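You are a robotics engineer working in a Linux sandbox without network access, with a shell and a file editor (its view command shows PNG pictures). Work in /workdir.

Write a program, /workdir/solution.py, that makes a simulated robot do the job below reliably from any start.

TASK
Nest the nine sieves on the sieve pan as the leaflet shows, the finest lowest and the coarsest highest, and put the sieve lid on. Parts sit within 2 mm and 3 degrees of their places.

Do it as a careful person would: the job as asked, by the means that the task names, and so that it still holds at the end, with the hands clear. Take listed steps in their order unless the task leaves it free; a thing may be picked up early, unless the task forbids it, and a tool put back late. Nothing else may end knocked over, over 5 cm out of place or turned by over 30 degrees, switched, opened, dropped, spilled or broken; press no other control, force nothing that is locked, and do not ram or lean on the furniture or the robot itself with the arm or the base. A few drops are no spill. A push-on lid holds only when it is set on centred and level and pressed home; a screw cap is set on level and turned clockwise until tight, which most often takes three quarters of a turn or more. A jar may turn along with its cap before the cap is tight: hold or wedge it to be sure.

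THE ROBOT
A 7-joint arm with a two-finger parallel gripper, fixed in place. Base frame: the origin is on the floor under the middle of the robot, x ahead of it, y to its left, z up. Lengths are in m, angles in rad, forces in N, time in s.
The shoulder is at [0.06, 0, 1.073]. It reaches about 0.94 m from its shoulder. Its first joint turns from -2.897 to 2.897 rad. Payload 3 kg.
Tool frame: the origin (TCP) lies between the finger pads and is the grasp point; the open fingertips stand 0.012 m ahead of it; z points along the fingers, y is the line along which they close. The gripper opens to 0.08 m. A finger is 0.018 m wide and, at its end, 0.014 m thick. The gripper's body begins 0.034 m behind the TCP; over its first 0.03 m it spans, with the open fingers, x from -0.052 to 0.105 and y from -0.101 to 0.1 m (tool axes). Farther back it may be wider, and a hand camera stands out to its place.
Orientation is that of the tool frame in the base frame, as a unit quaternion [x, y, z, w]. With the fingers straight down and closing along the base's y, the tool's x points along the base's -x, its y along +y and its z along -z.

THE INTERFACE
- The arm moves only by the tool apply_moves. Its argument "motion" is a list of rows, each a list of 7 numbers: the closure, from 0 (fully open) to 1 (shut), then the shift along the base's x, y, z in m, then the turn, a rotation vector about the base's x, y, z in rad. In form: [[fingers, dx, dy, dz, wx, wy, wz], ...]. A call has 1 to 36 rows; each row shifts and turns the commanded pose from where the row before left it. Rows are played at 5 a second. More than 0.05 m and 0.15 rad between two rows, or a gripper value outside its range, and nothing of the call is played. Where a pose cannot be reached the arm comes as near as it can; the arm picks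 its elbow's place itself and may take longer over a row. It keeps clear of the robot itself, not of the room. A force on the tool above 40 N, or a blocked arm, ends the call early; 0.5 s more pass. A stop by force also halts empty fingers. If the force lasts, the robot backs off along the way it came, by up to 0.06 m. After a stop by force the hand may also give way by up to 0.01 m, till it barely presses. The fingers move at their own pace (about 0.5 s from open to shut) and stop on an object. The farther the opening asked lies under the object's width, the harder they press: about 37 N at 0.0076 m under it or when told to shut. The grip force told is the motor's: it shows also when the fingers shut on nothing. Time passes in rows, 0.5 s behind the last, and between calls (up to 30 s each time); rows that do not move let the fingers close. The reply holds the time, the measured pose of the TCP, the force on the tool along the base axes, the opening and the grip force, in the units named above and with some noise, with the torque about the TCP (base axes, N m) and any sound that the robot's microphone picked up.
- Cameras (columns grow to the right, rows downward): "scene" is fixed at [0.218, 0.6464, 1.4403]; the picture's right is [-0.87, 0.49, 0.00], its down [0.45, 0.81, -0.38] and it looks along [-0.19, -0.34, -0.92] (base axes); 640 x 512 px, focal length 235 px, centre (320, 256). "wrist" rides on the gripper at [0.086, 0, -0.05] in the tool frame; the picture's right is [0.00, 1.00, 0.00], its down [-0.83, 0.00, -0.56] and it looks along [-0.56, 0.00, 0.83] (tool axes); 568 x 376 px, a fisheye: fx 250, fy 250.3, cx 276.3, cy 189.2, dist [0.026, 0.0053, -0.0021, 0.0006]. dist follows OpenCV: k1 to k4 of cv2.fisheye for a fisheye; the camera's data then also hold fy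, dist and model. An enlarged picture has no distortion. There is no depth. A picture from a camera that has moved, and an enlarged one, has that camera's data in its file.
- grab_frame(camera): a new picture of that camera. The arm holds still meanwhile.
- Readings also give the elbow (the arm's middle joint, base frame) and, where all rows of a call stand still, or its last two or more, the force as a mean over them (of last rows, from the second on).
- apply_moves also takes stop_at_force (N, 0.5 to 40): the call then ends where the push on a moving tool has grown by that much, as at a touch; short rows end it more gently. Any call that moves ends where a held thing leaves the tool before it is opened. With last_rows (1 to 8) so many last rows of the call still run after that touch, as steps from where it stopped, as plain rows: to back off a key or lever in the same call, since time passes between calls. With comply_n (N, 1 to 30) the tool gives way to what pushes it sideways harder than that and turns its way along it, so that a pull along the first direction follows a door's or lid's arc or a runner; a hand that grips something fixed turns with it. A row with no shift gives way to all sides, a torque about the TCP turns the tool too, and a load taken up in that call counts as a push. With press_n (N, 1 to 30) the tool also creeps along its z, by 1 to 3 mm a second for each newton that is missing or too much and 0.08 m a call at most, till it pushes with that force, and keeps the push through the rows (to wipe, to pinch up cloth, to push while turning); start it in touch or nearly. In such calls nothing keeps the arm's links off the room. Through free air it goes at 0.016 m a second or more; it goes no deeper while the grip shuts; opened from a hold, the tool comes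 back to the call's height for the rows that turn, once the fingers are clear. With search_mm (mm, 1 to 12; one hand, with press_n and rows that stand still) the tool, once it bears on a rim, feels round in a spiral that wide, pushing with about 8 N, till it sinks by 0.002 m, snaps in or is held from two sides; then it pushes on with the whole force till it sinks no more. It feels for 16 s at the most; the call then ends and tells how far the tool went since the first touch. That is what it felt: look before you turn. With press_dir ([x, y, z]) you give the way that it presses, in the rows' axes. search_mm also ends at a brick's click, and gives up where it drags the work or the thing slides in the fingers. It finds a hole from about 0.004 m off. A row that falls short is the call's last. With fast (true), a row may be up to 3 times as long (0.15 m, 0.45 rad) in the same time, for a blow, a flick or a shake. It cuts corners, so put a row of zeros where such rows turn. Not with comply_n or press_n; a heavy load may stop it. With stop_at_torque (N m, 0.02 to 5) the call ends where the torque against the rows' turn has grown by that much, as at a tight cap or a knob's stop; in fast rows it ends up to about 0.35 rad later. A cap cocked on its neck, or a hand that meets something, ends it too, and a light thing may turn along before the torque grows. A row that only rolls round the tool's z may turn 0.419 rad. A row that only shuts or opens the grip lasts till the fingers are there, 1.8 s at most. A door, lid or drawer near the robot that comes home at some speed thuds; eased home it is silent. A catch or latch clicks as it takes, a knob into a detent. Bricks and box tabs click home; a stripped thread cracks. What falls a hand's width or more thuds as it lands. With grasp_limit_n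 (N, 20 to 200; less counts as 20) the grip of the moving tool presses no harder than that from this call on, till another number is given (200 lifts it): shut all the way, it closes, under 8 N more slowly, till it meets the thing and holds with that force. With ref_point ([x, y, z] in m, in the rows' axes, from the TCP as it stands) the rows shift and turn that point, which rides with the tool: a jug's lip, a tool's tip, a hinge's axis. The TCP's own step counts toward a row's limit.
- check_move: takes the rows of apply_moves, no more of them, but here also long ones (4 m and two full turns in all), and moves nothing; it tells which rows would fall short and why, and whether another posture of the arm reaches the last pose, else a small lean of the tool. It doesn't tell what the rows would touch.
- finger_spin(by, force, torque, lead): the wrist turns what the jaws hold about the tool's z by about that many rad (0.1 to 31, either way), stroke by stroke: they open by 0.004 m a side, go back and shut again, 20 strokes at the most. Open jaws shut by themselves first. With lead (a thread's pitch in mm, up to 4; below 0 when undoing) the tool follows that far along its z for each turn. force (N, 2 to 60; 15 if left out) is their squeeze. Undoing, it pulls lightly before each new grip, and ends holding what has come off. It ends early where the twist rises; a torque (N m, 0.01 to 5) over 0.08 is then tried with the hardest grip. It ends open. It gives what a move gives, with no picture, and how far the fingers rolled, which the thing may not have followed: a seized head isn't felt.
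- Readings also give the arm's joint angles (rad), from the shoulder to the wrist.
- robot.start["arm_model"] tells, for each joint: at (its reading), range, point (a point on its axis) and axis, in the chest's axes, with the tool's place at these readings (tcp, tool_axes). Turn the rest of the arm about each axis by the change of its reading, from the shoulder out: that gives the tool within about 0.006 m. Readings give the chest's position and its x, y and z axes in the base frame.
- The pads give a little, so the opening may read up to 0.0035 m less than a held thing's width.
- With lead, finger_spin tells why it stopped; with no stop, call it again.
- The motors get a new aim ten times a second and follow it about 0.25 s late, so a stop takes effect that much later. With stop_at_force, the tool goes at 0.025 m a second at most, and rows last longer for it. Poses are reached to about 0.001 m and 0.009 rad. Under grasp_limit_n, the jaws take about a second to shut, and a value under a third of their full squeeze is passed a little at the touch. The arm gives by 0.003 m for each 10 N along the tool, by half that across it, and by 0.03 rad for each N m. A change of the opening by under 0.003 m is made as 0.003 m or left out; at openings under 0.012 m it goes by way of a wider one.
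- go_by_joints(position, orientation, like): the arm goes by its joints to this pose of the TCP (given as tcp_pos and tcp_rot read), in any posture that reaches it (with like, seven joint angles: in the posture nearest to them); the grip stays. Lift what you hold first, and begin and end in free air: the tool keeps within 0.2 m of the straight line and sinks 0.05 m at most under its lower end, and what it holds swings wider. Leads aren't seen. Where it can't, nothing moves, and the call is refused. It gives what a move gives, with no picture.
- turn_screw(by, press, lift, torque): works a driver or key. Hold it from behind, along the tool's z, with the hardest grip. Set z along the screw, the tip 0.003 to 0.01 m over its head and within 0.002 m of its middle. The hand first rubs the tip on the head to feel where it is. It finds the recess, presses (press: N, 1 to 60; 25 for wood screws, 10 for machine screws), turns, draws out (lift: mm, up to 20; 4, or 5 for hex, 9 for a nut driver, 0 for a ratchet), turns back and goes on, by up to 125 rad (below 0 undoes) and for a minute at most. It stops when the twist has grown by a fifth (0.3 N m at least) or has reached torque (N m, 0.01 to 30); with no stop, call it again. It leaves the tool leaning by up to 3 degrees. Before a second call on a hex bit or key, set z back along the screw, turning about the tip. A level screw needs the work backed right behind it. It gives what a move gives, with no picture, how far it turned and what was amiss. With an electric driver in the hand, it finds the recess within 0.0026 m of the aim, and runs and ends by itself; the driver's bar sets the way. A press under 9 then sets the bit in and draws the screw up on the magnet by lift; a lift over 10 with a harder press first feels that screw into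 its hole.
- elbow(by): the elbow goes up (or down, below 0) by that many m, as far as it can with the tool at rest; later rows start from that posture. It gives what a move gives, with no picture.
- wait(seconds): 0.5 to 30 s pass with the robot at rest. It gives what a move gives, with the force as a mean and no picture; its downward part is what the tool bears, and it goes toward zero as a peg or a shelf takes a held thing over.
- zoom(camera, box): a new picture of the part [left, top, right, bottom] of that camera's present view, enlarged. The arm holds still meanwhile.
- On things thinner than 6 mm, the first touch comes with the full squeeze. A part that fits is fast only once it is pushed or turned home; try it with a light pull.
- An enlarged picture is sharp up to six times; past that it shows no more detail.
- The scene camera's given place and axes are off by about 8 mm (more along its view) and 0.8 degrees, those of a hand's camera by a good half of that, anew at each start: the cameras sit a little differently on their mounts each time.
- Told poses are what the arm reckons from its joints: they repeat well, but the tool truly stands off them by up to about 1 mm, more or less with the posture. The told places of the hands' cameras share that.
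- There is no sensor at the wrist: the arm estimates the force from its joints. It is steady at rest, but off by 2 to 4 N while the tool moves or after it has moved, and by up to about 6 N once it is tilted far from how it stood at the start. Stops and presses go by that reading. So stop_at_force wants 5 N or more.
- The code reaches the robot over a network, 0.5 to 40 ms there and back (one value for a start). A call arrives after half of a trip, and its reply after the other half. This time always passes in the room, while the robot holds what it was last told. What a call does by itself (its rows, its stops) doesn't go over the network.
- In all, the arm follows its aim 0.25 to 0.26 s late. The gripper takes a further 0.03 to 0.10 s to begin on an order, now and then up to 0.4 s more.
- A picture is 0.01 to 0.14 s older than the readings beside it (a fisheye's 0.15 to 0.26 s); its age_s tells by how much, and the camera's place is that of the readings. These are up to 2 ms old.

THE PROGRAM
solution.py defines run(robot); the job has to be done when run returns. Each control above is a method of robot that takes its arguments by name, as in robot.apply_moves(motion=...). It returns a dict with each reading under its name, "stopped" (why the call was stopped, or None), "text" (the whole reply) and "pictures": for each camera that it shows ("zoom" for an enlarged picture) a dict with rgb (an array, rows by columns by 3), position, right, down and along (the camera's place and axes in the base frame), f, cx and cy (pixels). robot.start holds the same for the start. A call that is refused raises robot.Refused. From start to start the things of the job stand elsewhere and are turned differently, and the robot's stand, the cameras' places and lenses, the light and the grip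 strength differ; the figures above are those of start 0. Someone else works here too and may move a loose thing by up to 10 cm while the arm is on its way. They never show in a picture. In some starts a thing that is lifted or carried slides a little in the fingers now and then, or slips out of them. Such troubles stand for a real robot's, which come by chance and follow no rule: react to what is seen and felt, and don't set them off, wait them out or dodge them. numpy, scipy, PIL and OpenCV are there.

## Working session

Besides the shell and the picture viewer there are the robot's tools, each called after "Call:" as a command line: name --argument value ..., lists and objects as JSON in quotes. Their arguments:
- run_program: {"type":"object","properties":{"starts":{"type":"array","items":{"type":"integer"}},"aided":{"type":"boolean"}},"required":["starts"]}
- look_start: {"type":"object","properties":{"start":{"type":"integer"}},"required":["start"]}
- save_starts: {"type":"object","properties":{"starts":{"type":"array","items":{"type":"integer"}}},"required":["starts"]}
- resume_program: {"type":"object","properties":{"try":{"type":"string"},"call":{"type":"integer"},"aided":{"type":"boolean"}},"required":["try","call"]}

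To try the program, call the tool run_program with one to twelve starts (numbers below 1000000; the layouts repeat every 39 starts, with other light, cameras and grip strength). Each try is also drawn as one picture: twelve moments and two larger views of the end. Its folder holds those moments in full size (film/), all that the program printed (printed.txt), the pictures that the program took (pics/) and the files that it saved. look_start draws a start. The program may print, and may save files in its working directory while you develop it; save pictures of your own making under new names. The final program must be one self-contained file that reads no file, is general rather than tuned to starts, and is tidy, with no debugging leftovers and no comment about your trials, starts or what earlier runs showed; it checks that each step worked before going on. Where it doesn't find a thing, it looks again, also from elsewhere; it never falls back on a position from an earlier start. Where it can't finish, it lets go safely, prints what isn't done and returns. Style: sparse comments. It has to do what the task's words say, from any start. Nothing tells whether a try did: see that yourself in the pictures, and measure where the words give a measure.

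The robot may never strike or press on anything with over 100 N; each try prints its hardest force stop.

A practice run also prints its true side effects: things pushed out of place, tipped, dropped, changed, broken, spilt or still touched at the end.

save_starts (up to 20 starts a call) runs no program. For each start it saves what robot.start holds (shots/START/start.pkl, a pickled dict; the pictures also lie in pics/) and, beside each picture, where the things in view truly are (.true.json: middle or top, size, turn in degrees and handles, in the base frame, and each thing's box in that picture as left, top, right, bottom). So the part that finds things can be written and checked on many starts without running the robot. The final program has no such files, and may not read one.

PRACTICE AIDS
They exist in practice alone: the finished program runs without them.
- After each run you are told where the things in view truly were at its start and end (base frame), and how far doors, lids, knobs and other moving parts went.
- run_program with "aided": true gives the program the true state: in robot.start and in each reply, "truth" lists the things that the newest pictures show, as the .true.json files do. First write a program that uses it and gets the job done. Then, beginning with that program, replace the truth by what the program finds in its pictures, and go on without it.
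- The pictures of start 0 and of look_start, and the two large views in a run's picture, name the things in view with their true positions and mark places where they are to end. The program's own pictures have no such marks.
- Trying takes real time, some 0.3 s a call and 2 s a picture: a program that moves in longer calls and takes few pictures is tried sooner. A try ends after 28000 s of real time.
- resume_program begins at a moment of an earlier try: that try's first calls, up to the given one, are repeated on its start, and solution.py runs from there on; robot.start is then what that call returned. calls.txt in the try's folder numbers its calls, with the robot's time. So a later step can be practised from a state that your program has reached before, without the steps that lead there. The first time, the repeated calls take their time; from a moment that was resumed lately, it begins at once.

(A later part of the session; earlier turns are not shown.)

View /workdir/runs/036_start141/film.png

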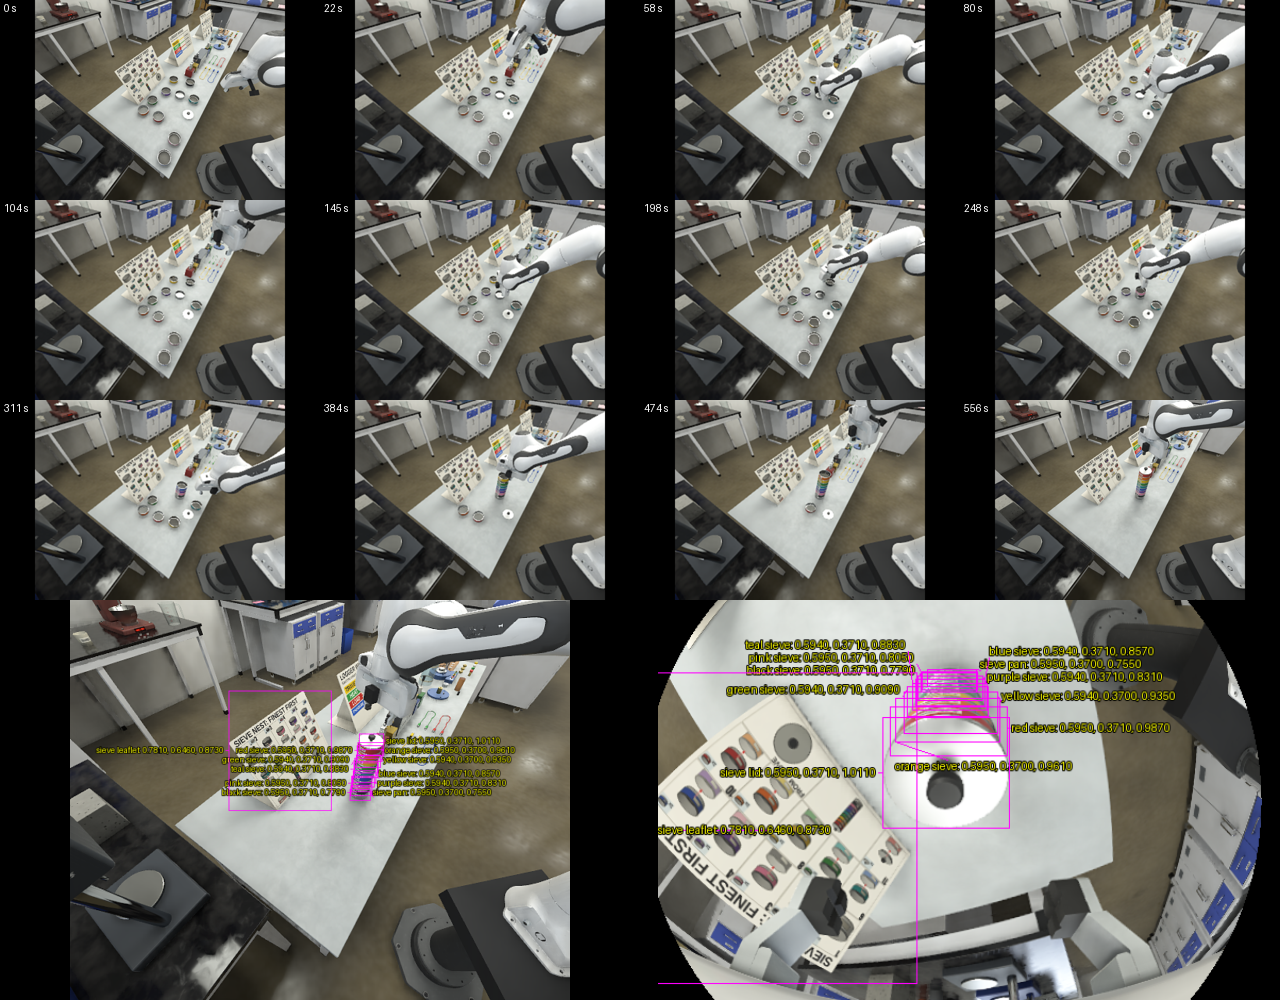

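View /workdir/runs/036_start148/film.png

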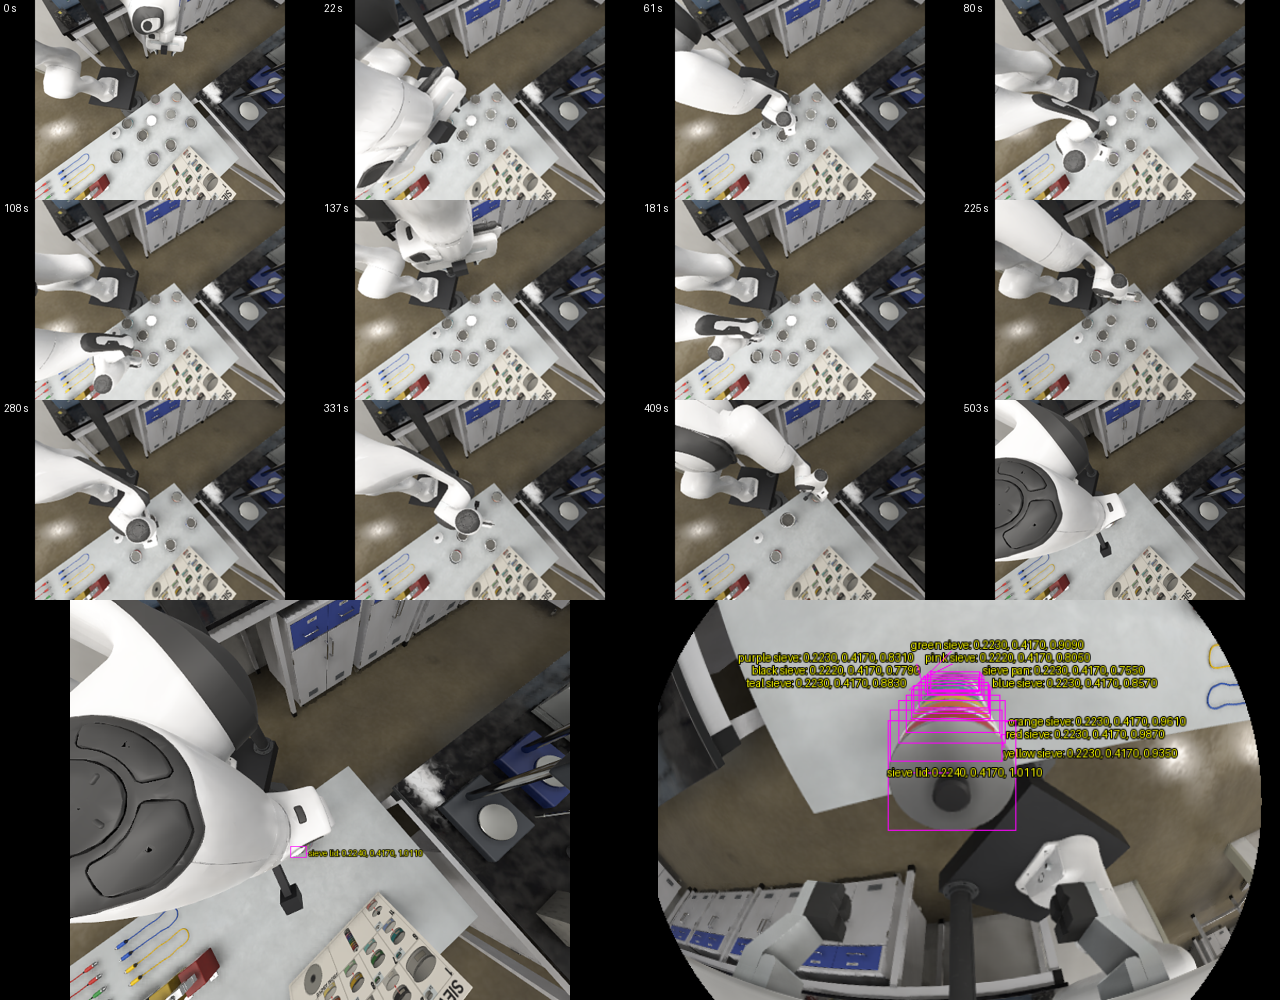

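```bash
cd /workdir && for s in 139 140 141 142 143 144 145 146 147 148; do echo "== $s"; cat runs/036_start$s/printed.txt; done; ls runs/036_start141; grep -n -i -E "thud|sound|left the tool|leaves" runs/036_start14[18]/calls.txt | head; md5sum solution.py
```

```text
== 139
Looking again, as the yellow sieve is not where it was.
== 140
== 141
Looking again, as the teal sieve is not where it was.
Looking again, as the fingers have lost the part.
== 142
Looking again, as the red sieve is not where it was.
== 143
== 144
== 145
== 146
== 147
== 148
Looking again, as the fingers have lost the part.
calls.txt
film
film.png
pics
printed.txt
solution.py
d581afb939f0f65249b90625494a81bc  solution.py
```

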